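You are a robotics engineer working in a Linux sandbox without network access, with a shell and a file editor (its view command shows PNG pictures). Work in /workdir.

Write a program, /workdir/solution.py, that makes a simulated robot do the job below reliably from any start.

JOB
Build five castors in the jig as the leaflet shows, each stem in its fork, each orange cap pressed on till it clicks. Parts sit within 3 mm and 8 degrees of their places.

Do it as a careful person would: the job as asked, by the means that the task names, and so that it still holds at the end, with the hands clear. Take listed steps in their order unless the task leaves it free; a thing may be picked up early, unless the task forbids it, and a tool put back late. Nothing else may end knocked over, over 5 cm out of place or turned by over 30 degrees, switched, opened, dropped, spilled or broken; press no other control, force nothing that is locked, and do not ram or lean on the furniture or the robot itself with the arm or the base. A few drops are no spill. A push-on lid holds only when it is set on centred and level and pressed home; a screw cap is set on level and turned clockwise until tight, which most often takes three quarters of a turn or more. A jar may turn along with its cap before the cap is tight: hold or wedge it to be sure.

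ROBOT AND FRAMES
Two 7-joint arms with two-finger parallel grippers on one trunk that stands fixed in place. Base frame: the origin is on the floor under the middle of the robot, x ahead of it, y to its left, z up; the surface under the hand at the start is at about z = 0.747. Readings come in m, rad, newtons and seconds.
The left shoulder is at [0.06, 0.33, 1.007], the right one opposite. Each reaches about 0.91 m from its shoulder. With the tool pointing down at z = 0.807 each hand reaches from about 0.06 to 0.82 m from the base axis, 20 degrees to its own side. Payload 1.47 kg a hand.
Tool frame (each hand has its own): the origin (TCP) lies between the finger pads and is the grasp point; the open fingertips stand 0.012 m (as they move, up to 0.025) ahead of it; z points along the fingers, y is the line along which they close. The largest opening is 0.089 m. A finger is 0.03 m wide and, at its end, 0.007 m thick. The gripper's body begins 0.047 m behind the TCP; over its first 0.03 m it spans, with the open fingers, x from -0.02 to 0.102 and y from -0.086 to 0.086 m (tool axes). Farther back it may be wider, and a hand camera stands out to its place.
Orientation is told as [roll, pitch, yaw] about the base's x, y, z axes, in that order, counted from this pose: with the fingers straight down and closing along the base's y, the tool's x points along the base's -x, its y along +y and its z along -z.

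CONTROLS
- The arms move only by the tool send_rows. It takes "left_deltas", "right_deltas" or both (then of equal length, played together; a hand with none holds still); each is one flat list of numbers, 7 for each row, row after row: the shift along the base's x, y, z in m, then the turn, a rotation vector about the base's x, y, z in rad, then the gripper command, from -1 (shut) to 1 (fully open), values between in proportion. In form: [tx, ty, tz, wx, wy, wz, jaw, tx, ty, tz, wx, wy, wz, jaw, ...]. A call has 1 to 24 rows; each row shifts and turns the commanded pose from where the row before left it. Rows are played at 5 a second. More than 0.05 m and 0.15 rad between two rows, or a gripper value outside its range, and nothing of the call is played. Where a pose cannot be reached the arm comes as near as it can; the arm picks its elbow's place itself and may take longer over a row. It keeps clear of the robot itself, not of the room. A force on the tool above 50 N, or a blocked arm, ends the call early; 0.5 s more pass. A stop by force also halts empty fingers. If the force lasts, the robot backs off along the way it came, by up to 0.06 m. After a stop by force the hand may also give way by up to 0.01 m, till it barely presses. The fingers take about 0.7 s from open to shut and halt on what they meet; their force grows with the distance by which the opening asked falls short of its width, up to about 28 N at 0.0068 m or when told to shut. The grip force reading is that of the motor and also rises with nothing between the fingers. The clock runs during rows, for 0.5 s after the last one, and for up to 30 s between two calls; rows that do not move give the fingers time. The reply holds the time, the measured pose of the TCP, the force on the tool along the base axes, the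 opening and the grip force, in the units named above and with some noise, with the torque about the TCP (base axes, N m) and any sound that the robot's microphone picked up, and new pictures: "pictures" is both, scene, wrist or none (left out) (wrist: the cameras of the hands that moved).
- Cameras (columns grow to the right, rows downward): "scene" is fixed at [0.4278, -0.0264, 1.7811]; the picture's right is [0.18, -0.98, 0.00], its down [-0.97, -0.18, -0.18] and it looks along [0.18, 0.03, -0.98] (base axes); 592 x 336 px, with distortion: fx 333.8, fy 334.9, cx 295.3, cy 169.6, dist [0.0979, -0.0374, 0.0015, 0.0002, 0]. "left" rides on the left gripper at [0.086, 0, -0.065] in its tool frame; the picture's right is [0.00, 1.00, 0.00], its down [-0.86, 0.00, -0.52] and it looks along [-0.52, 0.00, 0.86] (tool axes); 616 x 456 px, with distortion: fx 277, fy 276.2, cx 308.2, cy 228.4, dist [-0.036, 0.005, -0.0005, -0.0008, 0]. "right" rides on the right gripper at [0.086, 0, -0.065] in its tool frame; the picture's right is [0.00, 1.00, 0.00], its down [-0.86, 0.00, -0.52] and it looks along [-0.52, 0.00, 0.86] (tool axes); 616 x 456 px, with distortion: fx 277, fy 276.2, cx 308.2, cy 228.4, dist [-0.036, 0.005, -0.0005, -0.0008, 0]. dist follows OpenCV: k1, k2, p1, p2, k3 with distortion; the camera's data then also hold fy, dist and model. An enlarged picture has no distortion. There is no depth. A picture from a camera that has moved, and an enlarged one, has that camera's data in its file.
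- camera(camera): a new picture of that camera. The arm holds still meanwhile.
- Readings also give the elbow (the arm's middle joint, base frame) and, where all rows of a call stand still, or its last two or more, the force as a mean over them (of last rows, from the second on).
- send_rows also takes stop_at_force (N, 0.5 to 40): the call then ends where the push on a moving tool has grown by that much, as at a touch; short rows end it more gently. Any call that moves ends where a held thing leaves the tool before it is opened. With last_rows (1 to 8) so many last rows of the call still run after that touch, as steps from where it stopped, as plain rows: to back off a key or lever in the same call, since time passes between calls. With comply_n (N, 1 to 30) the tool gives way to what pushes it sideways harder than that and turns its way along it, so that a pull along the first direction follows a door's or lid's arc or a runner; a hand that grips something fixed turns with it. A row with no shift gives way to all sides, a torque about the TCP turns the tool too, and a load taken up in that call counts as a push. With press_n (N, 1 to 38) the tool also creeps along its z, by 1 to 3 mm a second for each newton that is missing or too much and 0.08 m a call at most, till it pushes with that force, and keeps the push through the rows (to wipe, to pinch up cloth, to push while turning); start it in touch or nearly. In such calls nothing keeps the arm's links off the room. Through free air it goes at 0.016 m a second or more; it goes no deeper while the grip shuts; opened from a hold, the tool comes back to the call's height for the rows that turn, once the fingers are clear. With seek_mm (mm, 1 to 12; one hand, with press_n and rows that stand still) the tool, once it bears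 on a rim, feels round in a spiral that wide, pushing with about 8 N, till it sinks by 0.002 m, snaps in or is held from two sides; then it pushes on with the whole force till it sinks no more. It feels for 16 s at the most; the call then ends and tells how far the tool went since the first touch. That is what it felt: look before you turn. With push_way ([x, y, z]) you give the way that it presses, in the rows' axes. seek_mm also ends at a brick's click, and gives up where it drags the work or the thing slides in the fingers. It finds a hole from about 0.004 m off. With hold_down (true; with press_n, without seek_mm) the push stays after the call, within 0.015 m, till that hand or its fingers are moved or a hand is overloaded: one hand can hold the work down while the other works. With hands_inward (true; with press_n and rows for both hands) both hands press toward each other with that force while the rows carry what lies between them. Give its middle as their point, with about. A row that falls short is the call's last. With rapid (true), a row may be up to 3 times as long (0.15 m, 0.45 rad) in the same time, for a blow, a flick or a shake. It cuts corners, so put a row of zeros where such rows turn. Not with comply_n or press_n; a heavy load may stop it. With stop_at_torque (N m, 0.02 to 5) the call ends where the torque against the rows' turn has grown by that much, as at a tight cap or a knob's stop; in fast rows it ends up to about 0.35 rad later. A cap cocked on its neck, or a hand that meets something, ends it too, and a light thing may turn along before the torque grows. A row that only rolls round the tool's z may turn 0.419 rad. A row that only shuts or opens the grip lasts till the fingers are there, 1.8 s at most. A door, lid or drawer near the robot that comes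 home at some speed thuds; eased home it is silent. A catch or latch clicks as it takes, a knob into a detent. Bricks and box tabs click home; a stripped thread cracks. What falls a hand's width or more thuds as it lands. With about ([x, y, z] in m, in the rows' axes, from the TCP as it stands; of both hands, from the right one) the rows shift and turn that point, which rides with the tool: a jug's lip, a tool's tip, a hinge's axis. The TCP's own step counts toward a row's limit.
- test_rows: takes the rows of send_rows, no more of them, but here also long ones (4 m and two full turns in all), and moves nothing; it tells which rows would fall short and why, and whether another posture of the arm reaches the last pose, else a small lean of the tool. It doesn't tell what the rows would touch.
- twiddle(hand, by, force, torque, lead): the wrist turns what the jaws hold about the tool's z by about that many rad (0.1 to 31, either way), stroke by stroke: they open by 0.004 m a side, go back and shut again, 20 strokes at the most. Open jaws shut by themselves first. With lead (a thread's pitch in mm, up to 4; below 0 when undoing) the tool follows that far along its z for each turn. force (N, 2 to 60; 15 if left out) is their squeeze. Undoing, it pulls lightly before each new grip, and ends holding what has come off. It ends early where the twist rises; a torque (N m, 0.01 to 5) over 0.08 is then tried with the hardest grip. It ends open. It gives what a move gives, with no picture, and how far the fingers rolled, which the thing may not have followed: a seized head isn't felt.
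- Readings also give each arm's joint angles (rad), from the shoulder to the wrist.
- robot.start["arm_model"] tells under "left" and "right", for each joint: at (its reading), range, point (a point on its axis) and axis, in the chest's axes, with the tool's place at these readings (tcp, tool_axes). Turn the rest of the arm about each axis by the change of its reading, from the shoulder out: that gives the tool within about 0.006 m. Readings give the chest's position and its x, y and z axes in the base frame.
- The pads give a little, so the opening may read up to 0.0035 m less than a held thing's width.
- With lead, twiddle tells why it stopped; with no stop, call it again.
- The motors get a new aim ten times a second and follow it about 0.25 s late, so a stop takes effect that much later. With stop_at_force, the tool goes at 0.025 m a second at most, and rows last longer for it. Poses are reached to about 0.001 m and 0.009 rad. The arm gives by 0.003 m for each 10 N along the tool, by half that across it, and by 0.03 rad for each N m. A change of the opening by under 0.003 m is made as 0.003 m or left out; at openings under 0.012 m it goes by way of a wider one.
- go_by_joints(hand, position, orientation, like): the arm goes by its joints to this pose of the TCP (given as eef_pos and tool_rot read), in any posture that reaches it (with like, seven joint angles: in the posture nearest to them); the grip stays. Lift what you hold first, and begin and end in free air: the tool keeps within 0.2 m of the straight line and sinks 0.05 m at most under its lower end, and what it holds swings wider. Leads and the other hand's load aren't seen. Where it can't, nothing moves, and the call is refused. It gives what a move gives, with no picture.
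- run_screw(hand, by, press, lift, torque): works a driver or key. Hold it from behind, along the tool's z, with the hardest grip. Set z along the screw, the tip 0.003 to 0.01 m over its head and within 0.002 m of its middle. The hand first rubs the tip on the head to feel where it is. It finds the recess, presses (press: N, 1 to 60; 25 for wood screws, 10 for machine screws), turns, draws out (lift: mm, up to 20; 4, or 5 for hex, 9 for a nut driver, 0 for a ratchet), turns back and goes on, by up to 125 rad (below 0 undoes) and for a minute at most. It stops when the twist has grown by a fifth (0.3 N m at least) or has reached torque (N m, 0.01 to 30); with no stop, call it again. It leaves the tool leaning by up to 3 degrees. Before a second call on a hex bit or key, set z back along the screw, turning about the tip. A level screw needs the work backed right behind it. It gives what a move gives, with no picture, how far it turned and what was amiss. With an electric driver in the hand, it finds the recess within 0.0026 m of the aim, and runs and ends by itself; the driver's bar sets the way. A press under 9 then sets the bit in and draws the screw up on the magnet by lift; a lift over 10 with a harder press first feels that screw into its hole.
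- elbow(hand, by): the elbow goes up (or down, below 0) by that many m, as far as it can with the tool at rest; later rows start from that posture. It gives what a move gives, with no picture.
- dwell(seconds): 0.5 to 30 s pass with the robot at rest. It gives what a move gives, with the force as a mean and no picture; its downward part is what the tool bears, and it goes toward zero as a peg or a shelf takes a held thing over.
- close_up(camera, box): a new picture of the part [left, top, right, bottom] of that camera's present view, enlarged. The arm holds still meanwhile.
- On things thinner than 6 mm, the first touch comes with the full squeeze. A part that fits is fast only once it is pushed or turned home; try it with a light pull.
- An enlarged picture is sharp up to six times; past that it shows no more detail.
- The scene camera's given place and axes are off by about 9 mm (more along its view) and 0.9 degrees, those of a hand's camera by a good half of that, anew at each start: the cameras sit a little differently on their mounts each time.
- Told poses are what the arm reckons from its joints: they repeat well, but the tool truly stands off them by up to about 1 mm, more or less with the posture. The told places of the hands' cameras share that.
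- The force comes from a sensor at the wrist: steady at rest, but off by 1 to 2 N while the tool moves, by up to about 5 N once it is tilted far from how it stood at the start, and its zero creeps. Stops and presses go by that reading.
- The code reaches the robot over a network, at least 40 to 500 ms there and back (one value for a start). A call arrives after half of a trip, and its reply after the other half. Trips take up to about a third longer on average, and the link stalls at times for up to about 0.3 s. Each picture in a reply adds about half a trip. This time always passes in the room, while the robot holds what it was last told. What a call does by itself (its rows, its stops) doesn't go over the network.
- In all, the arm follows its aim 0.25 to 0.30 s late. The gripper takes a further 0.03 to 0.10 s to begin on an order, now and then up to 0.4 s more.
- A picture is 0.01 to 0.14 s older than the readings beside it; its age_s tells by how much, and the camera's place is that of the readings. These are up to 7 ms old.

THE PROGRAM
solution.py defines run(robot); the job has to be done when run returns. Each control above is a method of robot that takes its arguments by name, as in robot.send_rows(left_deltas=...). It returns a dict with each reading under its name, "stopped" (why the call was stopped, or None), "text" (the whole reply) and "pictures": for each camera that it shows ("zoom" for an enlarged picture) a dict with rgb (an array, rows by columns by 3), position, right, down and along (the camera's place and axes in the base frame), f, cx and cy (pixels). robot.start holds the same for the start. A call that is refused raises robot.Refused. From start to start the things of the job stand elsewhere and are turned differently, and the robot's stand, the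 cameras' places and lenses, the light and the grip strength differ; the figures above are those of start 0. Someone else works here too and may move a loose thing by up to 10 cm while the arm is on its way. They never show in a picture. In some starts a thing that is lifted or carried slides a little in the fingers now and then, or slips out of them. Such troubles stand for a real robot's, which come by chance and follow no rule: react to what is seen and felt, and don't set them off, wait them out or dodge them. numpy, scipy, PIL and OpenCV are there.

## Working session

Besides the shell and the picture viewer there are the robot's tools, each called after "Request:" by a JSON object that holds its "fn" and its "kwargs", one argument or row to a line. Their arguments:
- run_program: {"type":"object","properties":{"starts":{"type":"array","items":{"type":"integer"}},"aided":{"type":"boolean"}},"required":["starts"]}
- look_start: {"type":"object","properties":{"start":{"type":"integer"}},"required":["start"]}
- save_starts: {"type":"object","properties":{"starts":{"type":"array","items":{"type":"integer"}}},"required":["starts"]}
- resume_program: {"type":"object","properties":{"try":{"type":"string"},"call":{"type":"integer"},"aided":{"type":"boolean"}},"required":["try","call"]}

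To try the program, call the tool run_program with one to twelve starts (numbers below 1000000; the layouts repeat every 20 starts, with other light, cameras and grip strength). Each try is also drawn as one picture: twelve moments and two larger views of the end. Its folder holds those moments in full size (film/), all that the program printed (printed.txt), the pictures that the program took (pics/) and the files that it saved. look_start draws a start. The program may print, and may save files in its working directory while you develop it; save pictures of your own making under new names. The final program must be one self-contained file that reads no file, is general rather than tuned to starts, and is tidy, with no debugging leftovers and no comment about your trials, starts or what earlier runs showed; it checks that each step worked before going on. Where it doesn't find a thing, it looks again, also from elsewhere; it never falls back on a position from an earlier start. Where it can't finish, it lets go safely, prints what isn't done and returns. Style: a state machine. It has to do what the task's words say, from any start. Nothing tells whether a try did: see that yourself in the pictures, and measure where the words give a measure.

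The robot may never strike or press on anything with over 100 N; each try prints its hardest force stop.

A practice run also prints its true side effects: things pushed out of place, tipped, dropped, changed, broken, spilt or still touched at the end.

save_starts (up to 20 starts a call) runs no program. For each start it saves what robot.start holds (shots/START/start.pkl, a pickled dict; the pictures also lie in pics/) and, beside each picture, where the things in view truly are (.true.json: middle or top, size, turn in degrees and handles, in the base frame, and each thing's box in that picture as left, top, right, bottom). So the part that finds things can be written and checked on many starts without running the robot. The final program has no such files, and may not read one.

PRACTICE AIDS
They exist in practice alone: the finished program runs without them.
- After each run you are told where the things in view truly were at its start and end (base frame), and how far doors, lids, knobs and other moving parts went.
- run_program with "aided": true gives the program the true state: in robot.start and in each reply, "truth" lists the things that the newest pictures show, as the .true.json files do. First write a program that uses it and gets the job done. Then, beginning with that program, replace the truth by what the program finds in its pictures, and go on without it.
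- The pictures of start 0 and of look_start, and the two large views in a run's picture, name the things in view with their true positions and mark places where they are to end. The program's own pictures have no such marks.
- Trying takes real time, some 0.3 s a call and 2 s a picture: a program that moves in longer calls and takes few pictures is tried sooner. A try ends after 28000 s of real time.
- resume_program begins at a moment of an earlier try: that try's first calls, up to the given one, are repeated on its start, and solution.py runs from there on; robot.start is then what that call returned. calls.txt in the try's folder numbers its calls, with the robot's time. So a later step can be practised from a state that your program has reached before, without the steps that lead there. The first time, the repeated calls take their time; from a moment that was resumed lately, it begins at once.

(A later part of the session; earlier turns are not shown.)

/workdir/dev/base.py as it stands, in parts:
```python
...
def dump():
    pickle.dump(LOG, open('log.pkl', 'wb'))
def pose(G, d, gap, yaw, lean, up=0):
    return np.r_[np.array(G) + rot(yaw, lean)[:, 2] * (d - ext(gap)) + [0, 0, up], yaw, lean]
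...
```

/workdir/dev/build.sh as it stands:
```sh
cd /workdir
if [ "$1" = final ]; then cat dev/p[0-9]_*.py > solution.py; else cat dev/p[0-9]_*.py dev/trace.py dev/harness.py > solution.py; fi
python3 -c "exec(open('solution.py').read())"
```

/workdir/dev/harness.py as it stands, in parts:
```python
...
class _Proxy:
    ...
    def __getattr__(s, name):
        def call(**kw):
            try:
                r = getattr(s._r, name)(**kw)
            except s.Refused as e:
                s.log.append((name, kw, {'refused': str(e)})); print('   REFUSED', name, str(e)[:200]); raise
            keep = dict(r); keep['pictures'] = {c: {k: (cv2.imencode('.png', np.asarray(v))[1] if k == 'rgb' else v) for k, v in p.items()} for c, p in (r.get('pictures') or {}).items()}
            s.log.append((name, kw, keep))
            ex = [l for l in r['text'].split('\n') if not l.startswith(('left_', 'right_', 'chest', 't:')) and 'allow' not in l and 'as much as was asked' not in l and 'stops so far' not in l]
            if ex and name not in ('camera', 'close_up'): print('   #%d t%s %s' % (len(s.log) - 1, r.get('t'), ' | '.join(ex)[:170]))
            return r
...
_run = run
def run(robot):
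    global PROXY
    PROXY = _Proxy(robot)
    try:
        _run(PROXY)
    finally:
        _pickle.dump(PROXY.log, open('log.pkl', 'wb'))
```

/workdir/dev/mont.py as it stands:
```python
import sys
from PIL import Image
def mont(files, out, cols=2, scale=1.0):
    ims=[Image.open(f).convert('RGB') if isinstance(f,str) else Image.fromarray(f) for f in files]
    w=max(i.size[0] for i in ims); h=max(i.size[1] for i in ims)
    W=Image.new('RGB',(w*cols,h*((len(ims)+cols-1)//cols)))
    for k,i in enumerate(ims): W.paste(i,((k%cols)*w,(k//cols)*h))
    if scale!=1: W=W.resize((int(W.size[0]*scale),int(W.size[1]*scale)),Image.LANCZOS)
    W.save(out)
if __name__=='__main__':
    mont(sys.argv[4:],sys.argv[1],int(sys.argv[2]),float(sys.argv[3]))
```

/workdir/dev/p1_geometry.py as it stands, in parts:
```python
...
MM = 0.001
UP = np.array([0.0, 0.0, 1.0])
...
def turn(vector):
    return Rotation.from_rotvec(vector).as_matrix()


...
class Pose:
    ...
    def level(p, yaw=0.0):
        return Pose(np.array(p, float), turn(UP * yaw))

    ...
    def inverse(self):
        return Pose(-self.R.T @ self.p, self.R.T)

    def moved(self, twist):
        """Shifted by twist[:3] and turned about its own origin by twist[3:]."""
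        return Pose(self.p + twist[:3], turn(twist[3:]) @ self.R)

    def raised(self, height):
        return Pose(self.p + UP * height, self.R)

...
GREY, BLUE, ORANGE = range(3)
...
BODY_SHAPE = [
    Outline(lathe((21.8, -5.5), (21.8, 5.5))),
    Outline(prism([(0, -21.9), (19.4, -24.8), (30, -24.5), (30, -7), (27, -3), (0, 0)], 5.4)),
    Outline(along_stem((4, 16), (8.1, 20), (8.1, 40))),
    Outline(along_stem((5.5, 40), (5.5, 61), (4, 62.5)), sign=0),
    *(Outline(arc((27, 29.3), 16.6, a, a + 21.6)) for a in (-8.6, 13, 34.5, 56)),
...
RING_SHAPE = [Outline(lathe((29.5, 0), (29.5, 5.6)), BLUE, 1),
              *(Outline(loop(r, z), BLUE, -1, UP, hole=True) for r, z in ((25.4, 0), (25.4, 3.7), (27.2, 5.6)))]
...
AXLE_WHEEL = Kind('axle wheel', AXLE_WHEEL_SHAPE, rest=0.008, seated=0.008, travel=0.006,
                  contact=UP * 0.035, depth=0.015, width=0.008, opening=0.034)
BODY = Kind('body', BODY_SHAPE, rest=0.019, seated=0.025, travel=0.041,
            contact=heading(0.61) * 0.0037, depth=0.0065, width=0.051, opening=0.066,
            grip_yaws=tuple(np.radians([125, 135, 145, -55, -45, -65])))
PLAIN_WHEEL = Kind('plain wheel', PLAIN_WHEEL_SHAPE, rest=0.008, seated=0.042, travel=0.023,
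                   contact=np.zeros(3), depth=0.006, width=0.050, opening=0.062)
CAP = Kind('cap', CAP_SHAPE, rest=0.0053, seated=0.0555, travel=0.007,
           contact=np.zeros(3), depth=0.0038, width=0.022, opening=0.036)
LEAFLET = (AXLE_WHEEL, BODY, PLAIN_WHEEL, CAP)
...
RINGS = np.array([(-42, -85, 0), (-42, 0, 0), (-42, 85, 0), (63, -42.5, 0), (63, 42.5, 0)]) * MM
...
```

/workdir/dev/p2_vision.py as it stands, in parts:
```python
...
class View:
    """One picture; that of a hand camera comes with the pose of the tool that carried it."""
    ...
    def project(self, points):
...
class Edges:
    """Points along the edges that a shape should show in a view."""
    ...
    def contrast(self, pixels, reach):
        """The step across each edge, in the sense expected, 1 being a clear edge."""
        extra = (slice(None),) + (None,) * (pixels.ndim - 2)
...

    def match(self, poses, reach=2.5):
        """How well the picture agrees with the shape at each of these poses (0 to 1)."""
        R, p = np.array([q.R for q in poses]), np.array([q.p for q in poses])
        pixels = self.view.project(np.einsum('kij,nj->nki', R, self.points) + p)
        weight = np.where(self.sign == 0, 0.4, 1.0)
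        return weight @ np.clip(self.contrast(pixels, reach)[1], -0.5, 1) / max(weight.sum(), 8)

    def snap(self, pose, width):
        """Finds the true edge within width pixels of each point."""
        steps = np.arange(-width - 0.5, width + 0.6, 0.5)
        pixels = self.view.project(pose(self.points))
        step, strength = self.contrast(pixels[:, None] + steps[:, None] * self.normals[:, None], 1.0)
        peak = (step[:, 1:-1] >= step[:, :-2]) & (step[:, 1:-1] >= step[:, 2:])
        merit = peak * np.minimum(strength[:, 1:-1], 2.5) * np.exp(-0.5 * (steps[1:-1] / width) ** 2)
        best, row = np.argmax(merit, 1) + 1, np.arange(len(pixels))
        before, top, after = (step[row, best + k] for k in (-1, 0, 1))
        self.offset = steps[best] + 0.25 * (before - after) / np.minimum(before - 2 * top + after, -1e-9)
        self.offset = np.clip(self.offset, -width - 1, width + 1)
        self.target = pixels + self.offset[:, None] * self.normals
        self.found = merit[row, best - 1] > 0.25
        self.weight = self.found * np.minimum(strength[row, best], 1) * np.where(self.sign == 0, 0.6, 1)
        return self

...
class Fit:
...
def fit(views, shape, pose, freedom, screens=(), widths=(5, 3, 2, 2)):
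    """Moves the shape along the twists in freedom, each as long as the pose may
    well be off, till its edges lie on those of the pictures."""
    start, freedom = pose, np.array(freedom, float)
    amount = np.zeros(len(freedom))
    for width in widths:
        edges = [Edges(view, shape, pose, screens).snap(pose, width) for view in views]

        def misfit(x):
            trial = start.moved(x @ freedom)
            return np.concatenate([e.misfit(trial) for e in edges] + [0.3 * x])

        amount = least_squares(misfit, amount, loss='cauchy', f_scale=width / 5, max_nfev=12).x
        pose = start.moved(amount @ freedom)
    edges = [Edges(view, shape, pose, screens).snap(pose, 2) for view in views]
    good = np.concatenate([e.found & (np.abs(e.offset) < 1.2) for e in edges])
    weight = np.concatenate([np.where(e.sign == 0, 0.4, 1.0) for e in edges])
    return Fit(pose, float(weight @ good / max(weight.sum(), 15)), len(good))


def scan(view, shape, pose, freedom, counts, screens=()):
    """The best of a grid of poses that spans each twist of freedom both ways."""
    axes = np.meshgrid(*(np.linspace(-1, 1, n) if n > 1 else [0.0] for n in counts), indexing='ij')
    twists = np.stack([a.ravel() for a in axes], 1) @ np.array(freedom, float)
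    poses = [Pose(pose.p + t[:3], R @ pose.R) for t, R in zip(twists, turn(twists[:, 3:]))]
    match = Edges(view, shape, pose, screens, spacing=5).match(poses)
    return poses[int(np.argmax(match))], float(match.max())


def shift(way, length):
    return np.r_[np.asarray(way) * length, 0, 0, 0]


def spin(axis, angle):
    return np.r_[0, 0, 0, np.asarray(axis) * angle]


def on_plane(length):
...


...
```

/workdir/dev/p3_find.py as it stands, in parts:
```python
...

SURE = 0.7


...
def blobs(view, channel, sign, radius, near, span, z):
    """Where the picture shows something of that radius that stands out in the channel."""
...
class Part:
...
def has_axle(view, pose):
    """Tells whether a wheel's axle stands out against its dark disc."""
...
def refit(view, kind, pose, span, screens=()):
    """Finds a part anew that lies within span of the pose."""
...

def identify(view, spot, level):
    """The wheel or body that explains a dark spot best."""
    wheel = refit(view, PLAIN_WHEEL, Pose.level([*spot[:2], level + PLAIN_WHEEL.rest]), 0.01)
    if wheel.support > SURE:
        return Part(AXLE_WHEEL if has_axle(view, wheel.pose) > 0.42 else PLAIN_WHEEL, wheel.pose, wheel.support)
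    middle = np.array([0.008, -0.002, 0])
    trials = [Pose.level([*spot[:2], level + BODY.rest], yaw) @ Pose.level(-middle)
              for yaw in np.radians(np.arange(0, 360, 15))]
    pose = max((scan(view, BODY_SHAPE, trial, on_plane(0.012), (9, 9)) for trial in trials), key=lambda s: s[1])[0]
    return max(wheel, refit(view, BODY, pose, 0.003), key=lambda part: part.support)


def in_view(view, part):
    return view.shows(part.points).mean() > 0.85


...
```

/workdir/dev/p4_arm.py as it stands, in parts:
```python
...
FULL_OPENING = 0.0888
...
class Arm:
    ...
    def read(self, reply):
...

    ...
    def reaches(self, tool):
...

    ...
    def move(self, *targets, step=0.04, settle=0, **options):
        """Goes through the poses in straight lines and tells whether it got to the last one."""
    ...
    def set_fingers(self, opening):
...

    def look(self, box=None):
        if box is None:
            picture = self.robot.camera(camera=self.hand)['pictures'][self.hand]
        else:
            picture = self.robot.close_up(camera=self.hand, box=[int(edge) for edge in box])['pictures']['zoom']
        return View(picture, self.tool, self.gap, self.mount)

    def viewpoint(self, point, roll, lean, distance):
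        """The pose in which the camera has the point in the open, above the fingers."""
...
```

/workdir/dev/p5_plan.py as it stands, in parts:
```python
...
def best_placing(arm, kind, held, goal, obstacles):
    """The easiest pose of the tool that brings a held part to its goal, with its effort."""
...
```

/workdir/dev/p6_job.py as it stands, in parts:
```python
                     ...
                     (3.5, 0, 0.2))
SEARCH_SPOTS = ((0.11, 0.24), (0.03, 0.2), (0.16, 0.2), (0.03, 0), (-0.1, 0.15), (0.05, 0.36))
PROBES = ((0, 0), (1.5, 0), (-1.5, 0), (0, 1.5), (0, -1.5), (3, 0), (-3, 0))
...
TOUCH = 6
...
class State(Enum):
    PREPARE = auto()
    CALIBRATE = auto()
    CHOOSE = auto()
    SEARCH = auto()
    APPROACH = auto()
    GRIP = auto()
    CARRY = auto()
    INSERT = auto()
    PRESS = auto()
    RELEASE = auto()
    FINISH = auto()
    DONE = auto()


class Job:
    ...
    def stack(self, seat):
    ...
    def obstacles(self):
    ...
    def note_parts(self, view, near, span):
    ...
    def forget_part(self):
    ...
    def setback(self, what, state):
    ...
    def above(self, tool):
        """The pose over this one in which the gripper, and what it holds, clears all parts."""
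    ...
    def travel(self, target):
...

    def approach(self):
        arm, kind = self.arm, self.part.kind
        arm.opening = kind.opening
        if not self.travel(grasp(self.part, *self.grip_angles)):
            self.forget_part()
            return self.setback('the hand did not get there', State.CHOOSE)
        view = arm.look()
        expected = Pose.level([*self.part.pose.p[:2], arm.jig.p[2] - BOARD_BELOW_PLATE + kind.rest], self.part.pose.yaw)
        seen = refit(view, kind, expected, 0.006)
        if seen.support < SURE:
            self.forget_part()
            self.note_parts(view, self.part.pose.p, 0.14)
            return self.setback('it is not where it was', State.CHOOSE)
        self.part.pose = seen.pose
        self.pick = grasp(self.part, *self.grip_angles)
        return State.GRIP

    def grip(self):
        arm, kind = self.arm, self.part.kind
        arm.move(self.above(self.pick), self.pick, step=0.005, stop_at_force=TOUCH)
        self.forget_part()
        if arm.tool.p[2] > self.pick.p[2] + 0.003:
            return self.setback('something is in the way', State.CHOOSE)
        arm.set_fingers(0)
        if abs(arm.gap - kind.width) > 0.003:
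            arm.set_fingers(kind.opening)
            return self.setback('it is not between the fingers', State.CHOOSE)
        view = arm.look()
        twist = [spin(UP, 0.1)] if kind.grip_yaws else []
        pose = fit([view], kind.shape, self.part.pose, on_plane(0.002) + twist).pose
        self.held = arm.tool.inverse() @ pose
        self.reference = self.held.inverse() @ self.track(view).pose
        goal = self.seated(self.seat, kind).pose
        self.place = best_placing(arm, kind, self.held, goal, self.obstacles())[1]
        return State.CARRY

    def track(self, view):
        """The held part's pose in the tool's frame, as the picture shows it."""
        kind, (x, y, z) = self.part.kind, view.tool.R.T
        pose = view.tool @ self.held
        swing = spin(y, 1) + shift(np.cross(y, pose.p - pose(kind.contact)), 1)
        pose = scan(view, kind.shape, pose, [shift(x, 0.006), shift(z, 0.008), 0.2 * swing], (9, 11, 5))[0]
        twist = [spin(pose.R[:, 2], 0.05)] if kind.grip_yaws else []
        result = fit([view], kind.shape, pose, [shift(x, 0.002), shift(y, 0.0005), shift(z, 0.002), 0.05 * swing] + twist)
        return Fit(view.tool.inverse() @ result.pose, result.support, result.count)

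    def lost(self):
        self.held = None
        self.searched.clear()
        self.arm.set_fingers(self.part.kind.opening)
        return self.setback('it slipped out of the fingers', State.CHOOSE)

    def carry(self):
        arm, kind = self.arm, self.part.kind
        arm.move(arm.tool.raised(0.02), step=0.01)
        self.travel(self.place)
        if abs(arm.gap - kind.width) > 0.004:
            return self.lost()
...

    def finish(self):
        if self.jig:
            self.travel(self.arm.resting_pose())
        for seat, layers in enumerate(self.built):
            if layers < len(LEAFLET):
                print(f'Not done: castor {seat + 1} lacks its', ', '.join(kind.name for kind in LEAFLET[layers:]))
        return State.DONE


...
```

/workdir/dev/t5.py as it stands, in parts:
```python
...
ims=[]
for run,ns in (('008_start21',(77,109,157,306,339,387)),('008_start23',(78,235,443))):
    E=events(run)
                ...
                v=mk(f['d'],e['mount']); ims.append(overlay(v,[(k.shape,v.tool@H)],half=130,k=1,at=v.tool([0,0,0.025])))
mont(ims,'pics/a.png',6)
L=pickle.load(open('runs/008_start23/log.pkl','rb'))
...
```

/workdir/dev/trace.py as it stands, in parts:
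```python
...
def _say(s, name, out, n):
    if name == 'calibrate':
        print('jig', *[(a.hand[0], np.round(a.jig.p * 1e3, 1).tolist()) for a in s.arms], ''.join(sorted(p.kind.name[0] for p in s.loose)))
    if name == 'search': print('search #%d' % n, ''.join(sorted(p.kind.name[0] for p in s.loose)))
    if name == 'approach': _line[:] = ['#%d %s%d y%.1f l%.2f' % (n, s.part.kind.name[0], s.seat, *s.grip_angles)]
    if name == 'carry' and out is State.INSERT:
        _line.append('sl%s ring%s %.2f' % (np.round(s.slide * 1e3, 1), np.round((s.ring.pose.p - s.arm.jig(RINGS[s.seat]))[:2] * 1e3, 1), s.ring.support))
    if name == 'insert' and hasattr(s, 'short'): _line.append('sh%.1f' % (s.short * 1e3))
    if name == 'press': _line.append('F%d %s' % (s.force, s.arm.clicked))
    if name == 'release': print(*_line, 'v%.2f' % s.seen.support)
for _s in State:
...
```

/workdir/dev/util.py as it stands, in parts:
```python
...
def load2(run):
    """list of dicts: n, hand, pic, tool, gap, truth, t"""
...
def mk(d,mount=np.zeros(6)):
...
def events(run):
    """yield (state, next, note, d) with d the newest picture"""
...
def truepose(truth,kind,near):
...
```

View /workdir/runs/008_start21/film.png

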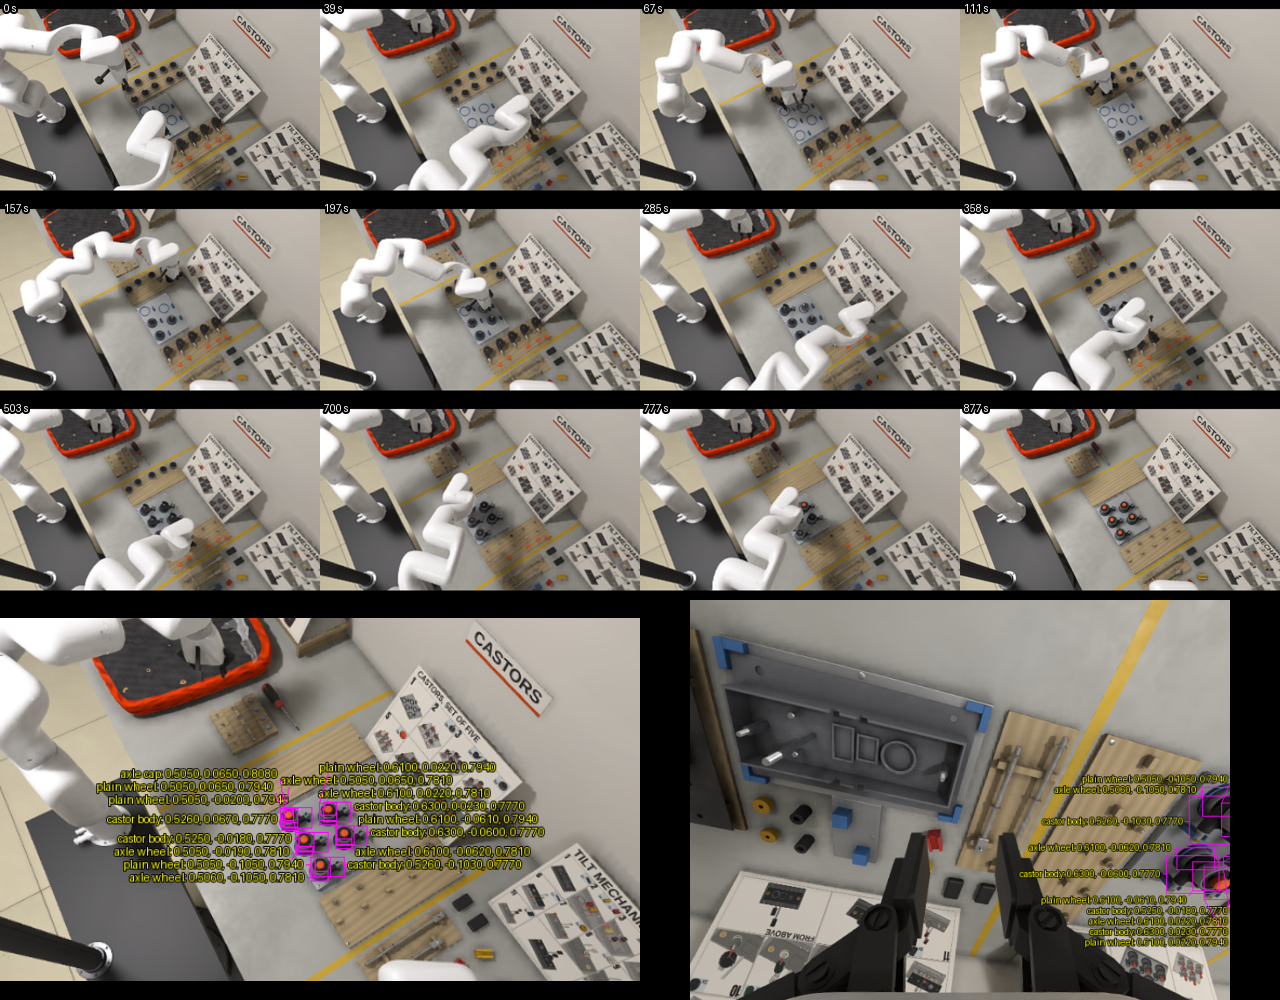

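```bash
cd /workdir; cat > dev/t6.py <<'E'
from util import *
ims=[]
for run in ('008_start21','008_start22','008_start23'):
    D=load2(run); e=[e for e in events(run) if e['state']=='approach']
    for h in ('right','left'):
        m=[x for x in e if x['hand']==h][0]; J=Pose(*m['jig'])
        d=[d for d in D if d['hand']==h][6]; v=mk(d,m['mount']); lv=J.p[2]-0.004
        im=(255*(v.rgb/255.)**0.7).astype(np.uint8); out=[]
        for b in blobs(v,GREY,-1,0.021,v.tool.p,0.24,lv+0.018):
            p=identify(v,b,lv); u=v.project(b).astype(int); cv2.circle(im,tuple(u.tolist()),3,(255,0,0),-1)
            cv2.putText(im,'%s%.2f %.2f'%(p.kind.name[0],p.support,has_axle(v,p.pose)),(int(u[0])-30,int(u[1])-8),0,0.4,(0,255,255),1)
        ims.append(im)
mont(ims,'pics/a.png',2)
E
python3 dev/t6.py
```

```text
(no output)
```

View /workdir/pics/a.png

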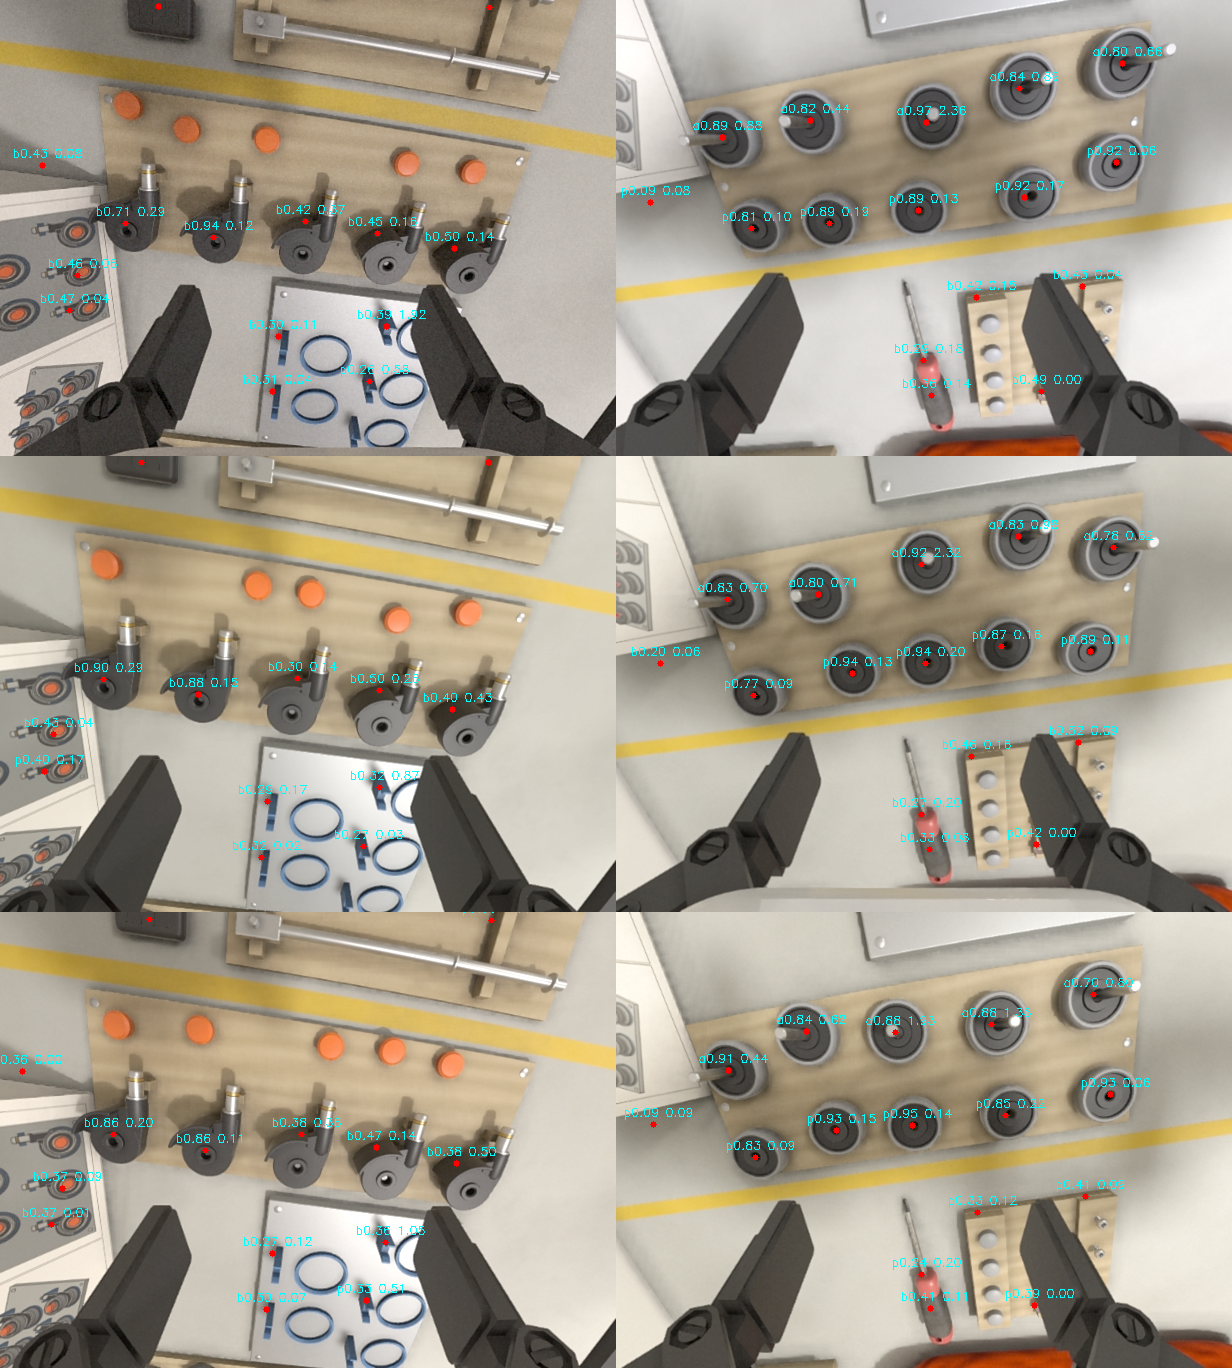

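```bash
cd /workdir; python3 - <<'E'
s=open('dev/p2_vision.py').read()
old=s[s.index("    def match(self"):s.index("    def snap(self")]
s=s.replace(old,'''    def match(self, pose, twists, reach):
        """How well the picture agrees with the shape when it is moved by each twist (0 to 1)."""
        points = np.einsum('kij,nj->nki', turn(twists[:, 3:]), self.points @ pose.R.T) + pose.p + twists[:, :3]
        weight = np.where(self.sign == 0, 0.4, 1.0)
        return weight @ np.clip(self.contrast(self.view.project(points), reach)[1], -0.5, 1) / max(weight.sum(), 8)

''')
old=s[s.index("def scan("):s.index("def shift(")]
s=s.replace(old,'''def scan(view, shape, pose, freedom, counts, screens=(), reach=2.5):
    """The best of a grid of poses that spans each twist of freedom both ways, and its match."""
    axes = np.meshgrid(*(np.linspace(-1, 1, n) for n in counts), indexing='ij')
    twists = np.stack([a.ravel() for a in axes], 1) @ np.array(freedom, float)
    match = Edges(view, shape, pose, screens, spacing=2 * reach).match(pose, twists, reach)
    return pose.moved(twists[np.argmax(match)]), float(match.max())


''')
open('dev/p2_vision.py','w').write(s)
s=open('dev/p3_find.py').read()
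old=s[s.index("def identify("):s.index("def in_view(")]
s=s.replace(old,'''def identify(view, spot, level):
    """The wheel or body that explains a dark spot best."""
    wheel = refit(view, PLAIN_WHEEL, Pose.level([*spot[:2], level + PLAIN_WHEEL.rest]), 0.016)
    if has_axle(view, wheel.pose) > 0.33:
        wheel = refit(view, AXLE_WHEEL, wheel.pose, 0.0015)
    if wheel.support > 0.75:
        return wheel
    trials = [Pose.level([*spot[:2], level + BODY.rest], yaw) @ Pose.level([-0.012, 0, 0])
              for yaw in np.radians(np.arange(0, 360, 15))]
    matches = sorted((scan(view, BODY_SHAPE, trial, on_plane(0.027), (19, 19), reach=3) for trial in trials),
                     key=lambda match: -match[1])
    return max(wheel, *(refit(view, BODY, pose, 0.004) for pose, _ in matches[:2]), key=lambda part: part.support)


''')
open('dev/p3_find.py','w').write(s)
E
cat > dev/t7.py <<'E'
from util import *
rows=[]
for run in sys.argv[1:]:
    D=load2(run); E=events(run); e=[x for x in E if x['state']=='approach']
    ds=[[d for d in D if d['hand']==h][6] for h in ('right','left')]+[x['d'] for x in E if x['state']=='search'][:10]
    for d in ds:
        m=[x for x in e if x['hand']==d['hand']][0]; J=Pose(*m['jig']); v=mk(d,m['mount']); lv=J.p[2]-0.004; t0=time.time()
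        for b in blobs(v,GREY,-1,0.021,v.tool.p,0.24,lv+0.018):
            p=identify(v,b,lv)
            if np.linalg.norm(J(RINGS)[:,:2]-p.pose.p[:2],axis=1).min()<0.03 or not in_view(v,p): continue
            T=[(k,np.linalg.norm(Q.p-p.pose.p)) for k in ('axle wheel','plain wheel','body') for Q,t in [truepose(d['truth'],k,p.pose.p)] if Q]
            k,dist=min(T,key=lambda x:x[1]) if T else ('-',1)
            ed=Edges(v,p.kind.shape,p.pose); rows.append((run,d['n'],p.kind.name,k,dist,p.support,has_axle(v,p.pose),ed.match(p.pose,np.zeros((1,6)),2.5)[0],p.pose.p))
    print(run,time.time()-t0)
for kind in ('axle wheel','plain wheel','body'):
    good=[r for r in rows if r[2]==kind and r[3]==kind and r[4]<0.004]; bad=[r for r in rows if r[2]==kind and not(r[3]==kind and r[4]<0.004)]
    print(kind,len(good),'support',np.percentile([r[5] for r in good],[0,5,25,50]),'match',np.percentile([r[7] for r in good],[0,5,25,50]),'axle',np.percentile([r[6] for r in good],[0,5,95,100]))
    for r in sorted(bad,key=lambda r:-r[5])[:6]: print('   bad',r[0][-2:],r[1],r[3],'d%.3f s%.2f ax%.2f m%.2f'%r[4:8],r[8])
E
OMP_NUM_THREADS=1 python3 dev/t7.py 008_start21 008_start22 008_start23
```

```text
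008_start21 2.5825650691986084
008_start22 2.9009790420532227
008_start23 2.6530864238739014
axle wheel 15 support [0.7813 0.8122 0.8395 0.8581] match [0.8142 0.8252 0.8396 0.8507] axle [0.4404 0.4431 2.3141 2.3707]
   bad 23 175 axle wheel d0.006 s0.91 ax0.73 m0.94 [ 0.6563 -0.0281  0.7565]
   bad 23 220 - d1.000 s0.35 ax0.64 m0.75 [ 0.5392 -0.1231  0.7565]
   bad 21 203 - d1.000 s0.32 ax0.68 m0.46 [ 0.6529 -0.0816  0.7568]
plain wheel 82 support [0.7567 0.7744 0.8358 0.8822] match [0.8197 0.8525 0.8707 0.8835] axle [0.0305 0.0529 0.2124 0.2225]
   bad 21 219 - d1.000 s0.46 ax0.31 m0.57 [0.8995 0.1486 0.7569]
   bad 23 33 - d1.000 s0.42 ax0.09 m0.48 [0.4973 0.3587 0.7562]
   bad 23 171 - d1.000 s0.42 ax0.08 m0.48 [0.4971 0.3593 0.7562]
   bad 21 215 - d1.000 s0.42 ax0.20 m0.62 [ 0.8724 -0.1009  0.7568]
   bad 23 261 - d1.000 s0.42 ax0.09 m0.52 [0.4977 0.3592 0.7562]
   bad 22 17 - d1.000 s0.40 ax0.17 m0.52 [ 0.8794 -0.0974  0.7564]
body 56 support [0.5536 0.6306 0.8098 0.8506] match [0.6325 0.6593 0.7926 0.8355] axle [0.0133 0.0227 0.2258 0.2872]
   bad 23 175 axle wheel d0.011 s0.62 ax0.71 m0.73 [ 0.6564 -0.0242  0.7675]
   bad 22 209 - d1.000 s0.56 ax0.24 m0.76 [ 0.9465 -0.0858  0.7674]
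   bad 21 215 - d1.000 s0.55 ax0.19 m0.68 [ 0.9415 -0.0915  0.7678]
   bad 23 230 - d1.000 s0.53 ax0.43 m0.52 [0.5369 0.042  0.7675]
   bad 21 17 - d1.000 s0.49 ax0.04 m0.59 [ 0.8794 -0.0964  0.7678]
   bad 21 17 - d1.000 s0.49 ax0.41 m0.57 [ 0.543  -0.0456  0.7678]
```

```bash
cd /workdir; cat > dev/t8.py <<'E'
from util import *
from collections import defaultdict
S=defaultdict(list)
for run in sys.argv[1:]:
    E=events(run)
    for i,e in enumerate(E):
        if e['state'] not in ('release',): continue
        v=mk(e['d'],e['mount']); J=Pose(*e['jig']); built=e['built']
        seated=lambda s,k: Part(k,J@Pose.level(RINGS[s]+UP*k.seated))
        for s in range(5):
            if not in_view(v,seated(s,PLAIN_WHEEL)) or np.linalg.norm(seated(s,BODY).pose.p-v.camera.p)>0.2: continue
            scr=[(k.shape,seated(o,k).pose) for o in range(5) if o!=s and np.linalg.norm(J(RINGS[o])-v.camera.p)<np.linalg.norm(J(RINGS[s])-v.camera.p) for k in LEAFLET[:built[o]]]
            for j,k in enumerate(LEAFLET):
                p=seated(s,k); q=refit(v,k,p.pose,0.0015,scr); d=np.linalg.norm(q.pose.p-p.pose.p)
                S[k.name,built[s]].append((q.support if d<0.003 else 0,run[-2:],e['n'],s))
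for key in sorted(S):
    a=sorted(S[key]); print(key,len(a),np.percentile([x[0] for x in a],[0,10,50,90,100]).round(2),a[0][1:],a[-1][1:])
E
OMP_NUM_THREADS=1 python3 dev/t8.py 008_start21 008_start22 008_start23
```

```text
('axle wheel', 0) 9 [0.   0.   0.29 0.36 0.38] ('23', 105, 4) ('21', 72, 2)
('axle wheel', 1) 34 [0.   0.32 0.87 0.92 0.94] ('21', 104, 4) ('23', 169, 4)
('axle wheel', 2) 22 [0.27 0.32 0.36 0.51 0.58] ('23', 363, 1) ('21', 255, 3)
('axle wheel', 3) 26 [0.25 0.28 0.43 0.5  0.53] ('23', 438, 1) ('21', 382, 3)
('axle wheel', 4) 7 [0.28 0.31 0.47 0.52 0.55] ('23', 438, 2) ('21', 382, 1)
('body', 0) 9 [0.   0.   0.08 0.12 0.12] ('22', 46, 1) ('21', 46, 1)
('body', 1) 34 [0.   0.   0.35 0.46 0.52] ('21', 104, 4) ('22', 136, 1)
('body', 2) 22 [0.35 0.6  0.69 0.78 0.81] ('23', 218, 4) ('21', 201, 4)
('body', 3) 26 [0.   0.11 0.51 0.58 0.59] ('21', 348, 4) ('23', 376, 0)
('body', 4) 7 [0.34 0.36 0.5  0.55 0.57] ('23', 499, 1) ('21', 382, 1)
('cap', 0) 9 [0.   0.   0.   0.12 0.12] ('21', 46, 1) ('22', 59, 4)
('cap', 1) 34 [0.   0.   0.   0.06 0.21] ('21', 46, 0) ('23', 137, 0)
('cap', 2) 22 [0.   0.   0.   0.09 0.22] ('21', 152, 2) ('21', 255, 3)
('cap', 3) 26 [0.   0.   0.02 0.14 0.26] ('21', 283, 3) ('21', 348, 4)
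('cap', 4) 7 [0.26 0.26 0.7  0.77 0.82] ('23', 470, 1) ('21', 364, 2)
('plain wheel', 0) 9 [0.   0.   0.   0.11 0.13] ('21', 59, 4) ('23', 65, 1)
('plain wheel', 1) 34 [0.   0.   0.15 0.21 0.24] ('21', 136, 1) ('23', 65, 0)
('plain wheel', 2) 22 [0.   0.   0.23 0.28 0.33] ('21', 201, 4) ('21', 175, 4)
('plain wheel', 3) 26 [0.83 0.88 0.95 0.98 0.99] ('21', 317, 4) ('21', 348, 4)
('plain wheel', 4) 7 [0.8  0.8  0.88 0.98 0.98] ('23', 499, 1) ('21', 382, 1)
```

```bash
cd /workdir; python3 - <<'E'
s=open('dev/p3_find.py').read()
s=s.replace("SURE = 0.7\n","SURE = 0.68\n")
s+='''

def track(view, kind, held, search=False):
    """A held part's pose in the tool's frame, as an enlarged picture shows it."""
    x, y, z = view.tool.R.T
    pose = view.tool @ held
    swing = spin(y, 1) + shift(np.cross(y, pose.p - pose(kind.contact)), 1)
    twist = spin(pose.R[:, 2], 1)
    if search:
        ways = [shift(x, 0.006), shift(z, 0.01), 0.25 * swing] + [0.2 * twist] * (kind is BODY)
        pose = scan(view, kind.shape, pose, ways, (7, 13, 7, 5)[:len(ways)], reach=5)[0]
    ways = [shift(x, 0.0005), shift(y, 0.0003), shift(z, 0.001), 0.005 * swing]
    ways += [0.02 * twist, spin(x, 0.005)] * (kind is BODY)
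    result = fit([view], kind.shape, pose, ways, widths=(8, 5, 3, 3))
    return Fit(view.tool.inverse() @ result.pose, result.support, result.count)
'''
open('dev/p3_find.py','w').write(s)
s=open('dev/p2_vision.py').read()
s=s.replace('''    edges = [Edges(view, shape, pose, screens).snap(pose, 2) for view in views]
    good = np.concatenate([e.found & (np.abs(e.offset) < 1.2) for e in edges])''','''    edges = [Edges(view, shape, pose, screens).snap(pose, widths[-1]) for view in views]
    good = np.concatenate([e.found & (np.abs(e.offset) < 0.6 * widths[-1]) for e in edges])''')
open('dev/p2_vision.py','w').write(s)
s=open('dev/p4_arm.py').read()
s=s.replace('''    def look(self, box=None):
        if box is None:
            picture = self.robot.camera(camera=self.hand)['pictures'][self.hand]
        else:
            picture = self.robot.close_up(camera=self.hand, box=[int(edge) for edge in box])['pictures']['zoom']
        return View(picture, self.tool, self.gap, self.mount)
''','''    def look(self):
        return View(self.robot.camera(camera=self.hand)['pictures'][self.hand], self.tool, self.gap, self.mount)

    def look_between_fingers(self):
        picture = self.robot.close_up(camera=self.hand, box=[168, 180, 448, 387])['pictures']['zoom']
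        return View(picture, self.tool, self.gap, self.mount)
''')
open('dev/p4_arm.py','w').write(s)

s=open('dev/p6_job.py').read()
s=s.replace("    RELEASE = auto()\n","    RELEASE = auto()\n    LOOK_AROUND = auto()\n")
old=s[s.index("    def grip(self)"):s.index("    def finish(self)")]
s=s.replace(old,'''    def grip(self):
        arm, kind = self.arm, self.part.kind
        arm.move(self.above(self.pick), self.pick, step=0.005, stop_at_force=TOUCH)
        self.forget_part()
        if arm.tool.p[2] > self.pick.p[2] + 0.003:
            return self.setback('something is in the way', State.LOOK_AROUND)
        arm.set_fingers(0)
        if not self.holding:
            arm.set_fingers(kind.opening)
            return self.setback('it is not between the fingers', State.LOOK_AROUND)
        view = arm.look_between_fingers()
        twist = [spin(UP, 0.1)] if kind.grip_yaws else []
        pose = fit([view], kind.shape, self.part.pose, on_plane(0.002) + twist, widths=(10, 6, 4, 3)).pose
        self.held = arm.tool.inverse() @ pose
        self.reference = track(view, kind, self.held)
        goal = self.seated(self.seat, kind).pose
        self.place = best_placing(arm, kind, self.held, goal, self.obstacles())[1]
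        return State.CARRY

    @property
    def holding(self):
        return abs(self.arm.gap - self.part.kind.width) < 0.003

    def lost(self):
        self.held = None
        self.arm.set_fingers(self.part.kind.opening)
        self.part.pose = Pose.level(self.arm.tool.p)
        return self.setback('it slipped out of the fingers', State.LOOK_AROUND)

    def carry(self):
        arm, kind = self.arm, self.part.kind
        if arm.move(arm.tool.raised(0.02), step=0.01):
            self.travel(self.place)
        if not self.holding:
            return self.lost()
        view = arm.look_between_fingers()
        before = self.reference
        now = track(view, kind, before.pose)
        if now.support < 0.8 * before.support:
            now = max(now, track(view, kind, before.pose, search=True), key=lambda result: result.support)
        corners = [view.project(Part(kind, view.tool @ result.pose).points) for result in (before, now)]
        self.slide = np.linalg.norm(corners[0] - corners[1], axis=1).mean(), before.support, now.support, now.pose.p - before.pose.p
        if self.slide[0] > 3:
            self.held = now.pose @ before.pose.inverse() @ self.held
        view = arm.look()
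        carried = arm.tool @ self.held
        screens = [(kind.shape, carried)] + [(part.kind.shape, part.pose) for part in self.stack(self.seat)]
        ring = fit([view], RING_SHAPE, arm.jig @ Pose.level(RINGS[self.seat]), on_plane(0.0005), screens)
        self.ring = ring
        goal = Pose.level(ring.pose.p + UP * kind.seated, ring.pose.yaw if kind.grip_yaws else carried.yaw)
        self.place = goal @ self.held.inverse()
        return State.INSERT

    def insert(self):
        arm, kind = self.arm, self.part.kind
        entry = kind.travel + 0.004
        for probe in PROBES:
            aim = Pose(self.place.p + self.place.R[:, :2] @ probe * MM * [1, 1, 0], self.place.R)
            height = max(entry, arm.tool.p[2] - aim.p[2])
            if arm.move(aim.raised(height), aim.raised(entry), step=0.005, settle=1, stop_at_force=TOUCH):
                arm.clicked = False
                arm.move(aim.raised(entry), aim.raised(-0.004), step=0.0025, stop_at_force=TOUCH)
            if not self.holding:
                return self.lost()
            self.short = arm.tool.p[2] - aim.p[2]
            if self.short < (0.0045 if kind is CAP else 0.003):
                return State.PRESS if kind is CAP else State.RELEASE
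            print(f'{kind.name}: stopped {self.short / MM:.1f} mm short')
            arm.move(arm.tool.raised(max(entry - self.short, 0.004)), step=0.005)
        return State.FINISH

    def press(self):
        for force in (15, 28, 40):
            self.arm.move(self.arm.tool.raised(-0.034), step=0.0015, stop_at_force=force)
            if self.arm.clicked:
                break
        self.force = force
        return State.RELEASE

    def release(self):
        arm, kind = self.arm, self.part.kind
        arm.set_fingers(kind.opening)
        self.held = None
        self.travel(arm.tool)
        self.seen = refit(arm.look(), kind, self.seated(self.seat, kind).pose, 0.002)
        self.built[self.seat] += 1
        self.searched.clear()
        return State.CHOOSE

    def look_around(self):
        arm, point = self.arm, np.r_[self.part.pose.p[:2], self.jig.p[2]]
        arm.opening = FULL_OPENING
        self.searched.clear()
        for roll in (0.5, 1.6):
            self.travel(next(pose for lean in (-0.2, 0, 0.2, 0.4) for pose in [arm.viewpoint(point, roll, lean, 0.22)]
                             if arm.reaches(pose) or lean == 0.4))
            view = arm.look()
            self.note_parts(view, point, 0.2)
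        for seat, layers in enumerate(self.built):
            if layers == LEAFLET.index(self.part.kind):
                part = self.seated(seat, self.part.kind)
                if in_view(view, part) and refit(view, part.kind, part.pose, 0.0015).support > 0.58:
                    self.built[seat] += 1
        return State.CHOOSE

''')
s=s.replace('''        if seen.support < SURE:
            self.forget_part()
            self.note_parts(view, self.part.pose.p, 0.14)
            return self.setback('it is not where it was', State.CHOOSE)''','''        self.sight = seen.support, has_axle(view, seen.pose)
        if seen.support < 0.6:
            self.forget_part()
            return self.setback('it is not where it was', State.LOOK_AROUND)''')
s=s.replace("SEARCH_SPOTS = ((0.11, 0.24), (0.03, 0.2), (0.16, 0.2), (0.03, 0), (-0.1, 0.15), (0.05, 0.36))","SEARCH_SPOTS = ((0.11, 0.22), (0.03, 0))")
open('dev/p6_job.py','w').write(s)

s=open('dev/trace.py').read()
s=s.replace("""'#%d %s%d y%.1f l%.2f' % (n, s.part.kind.name[0], s.seat, *s.grip_angles)""","""'#%d %s%d l%.2f s%.2f ax%.2f' % (n, s.part.kind.name[0], s.seat, s.grip_angles[1], *s.sight)""")
s=s.replace("""'sl%s ring%s %.2f' % (np.round(s.slide * 1e3, 1), np.round((s.ring.pose.p - s.arm.jig(RINGS[s.seat]))[:2] * 1e3, 1), s.ring.support)""","""'sl%.1f %.2f/%.2f %s' % (*s.slide[:3], np.round(s.slide[3] * 1e3, 1))""")
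s=s.replace("""    if name == 'release': print""","""    if name == 'look_around': print('   around #%d' % n, s.built, [(t['name'][:7], t['centre'], t['tilt']) for t in PROXY.log[-1][2].get('truth', []) if t['tilt'] > 3])
    if name == 'release': print""")
open('dev/trace.py','w').write(s)
s=open('dev/harness.py').read()
s=s.replace("""            if ex and name""","""            ex = [l for l in ex if l != 'heard: snap']
            if ex and name""")
s=s.replace("""    try:
        _run(PROXY)
    finally:
        _pickle.dump(PROXY.log, open('log.pkl', 'wb'))""","""    import contextlib, traceback
    with open('out.txt', 'w', buffering=1) as f, contextlib.redirect_stdout(f):
        try:
            _run(PROXY)
        except Exception:
            print(traceback.format_exc()); raise
        finally:
            _pickle.dump(PROXY.log, open('log.pkl', 'wb'))""")
open('dev/harness.py','w').write(s)
E
sh dev/build.sh
```

```text
(no output)
```

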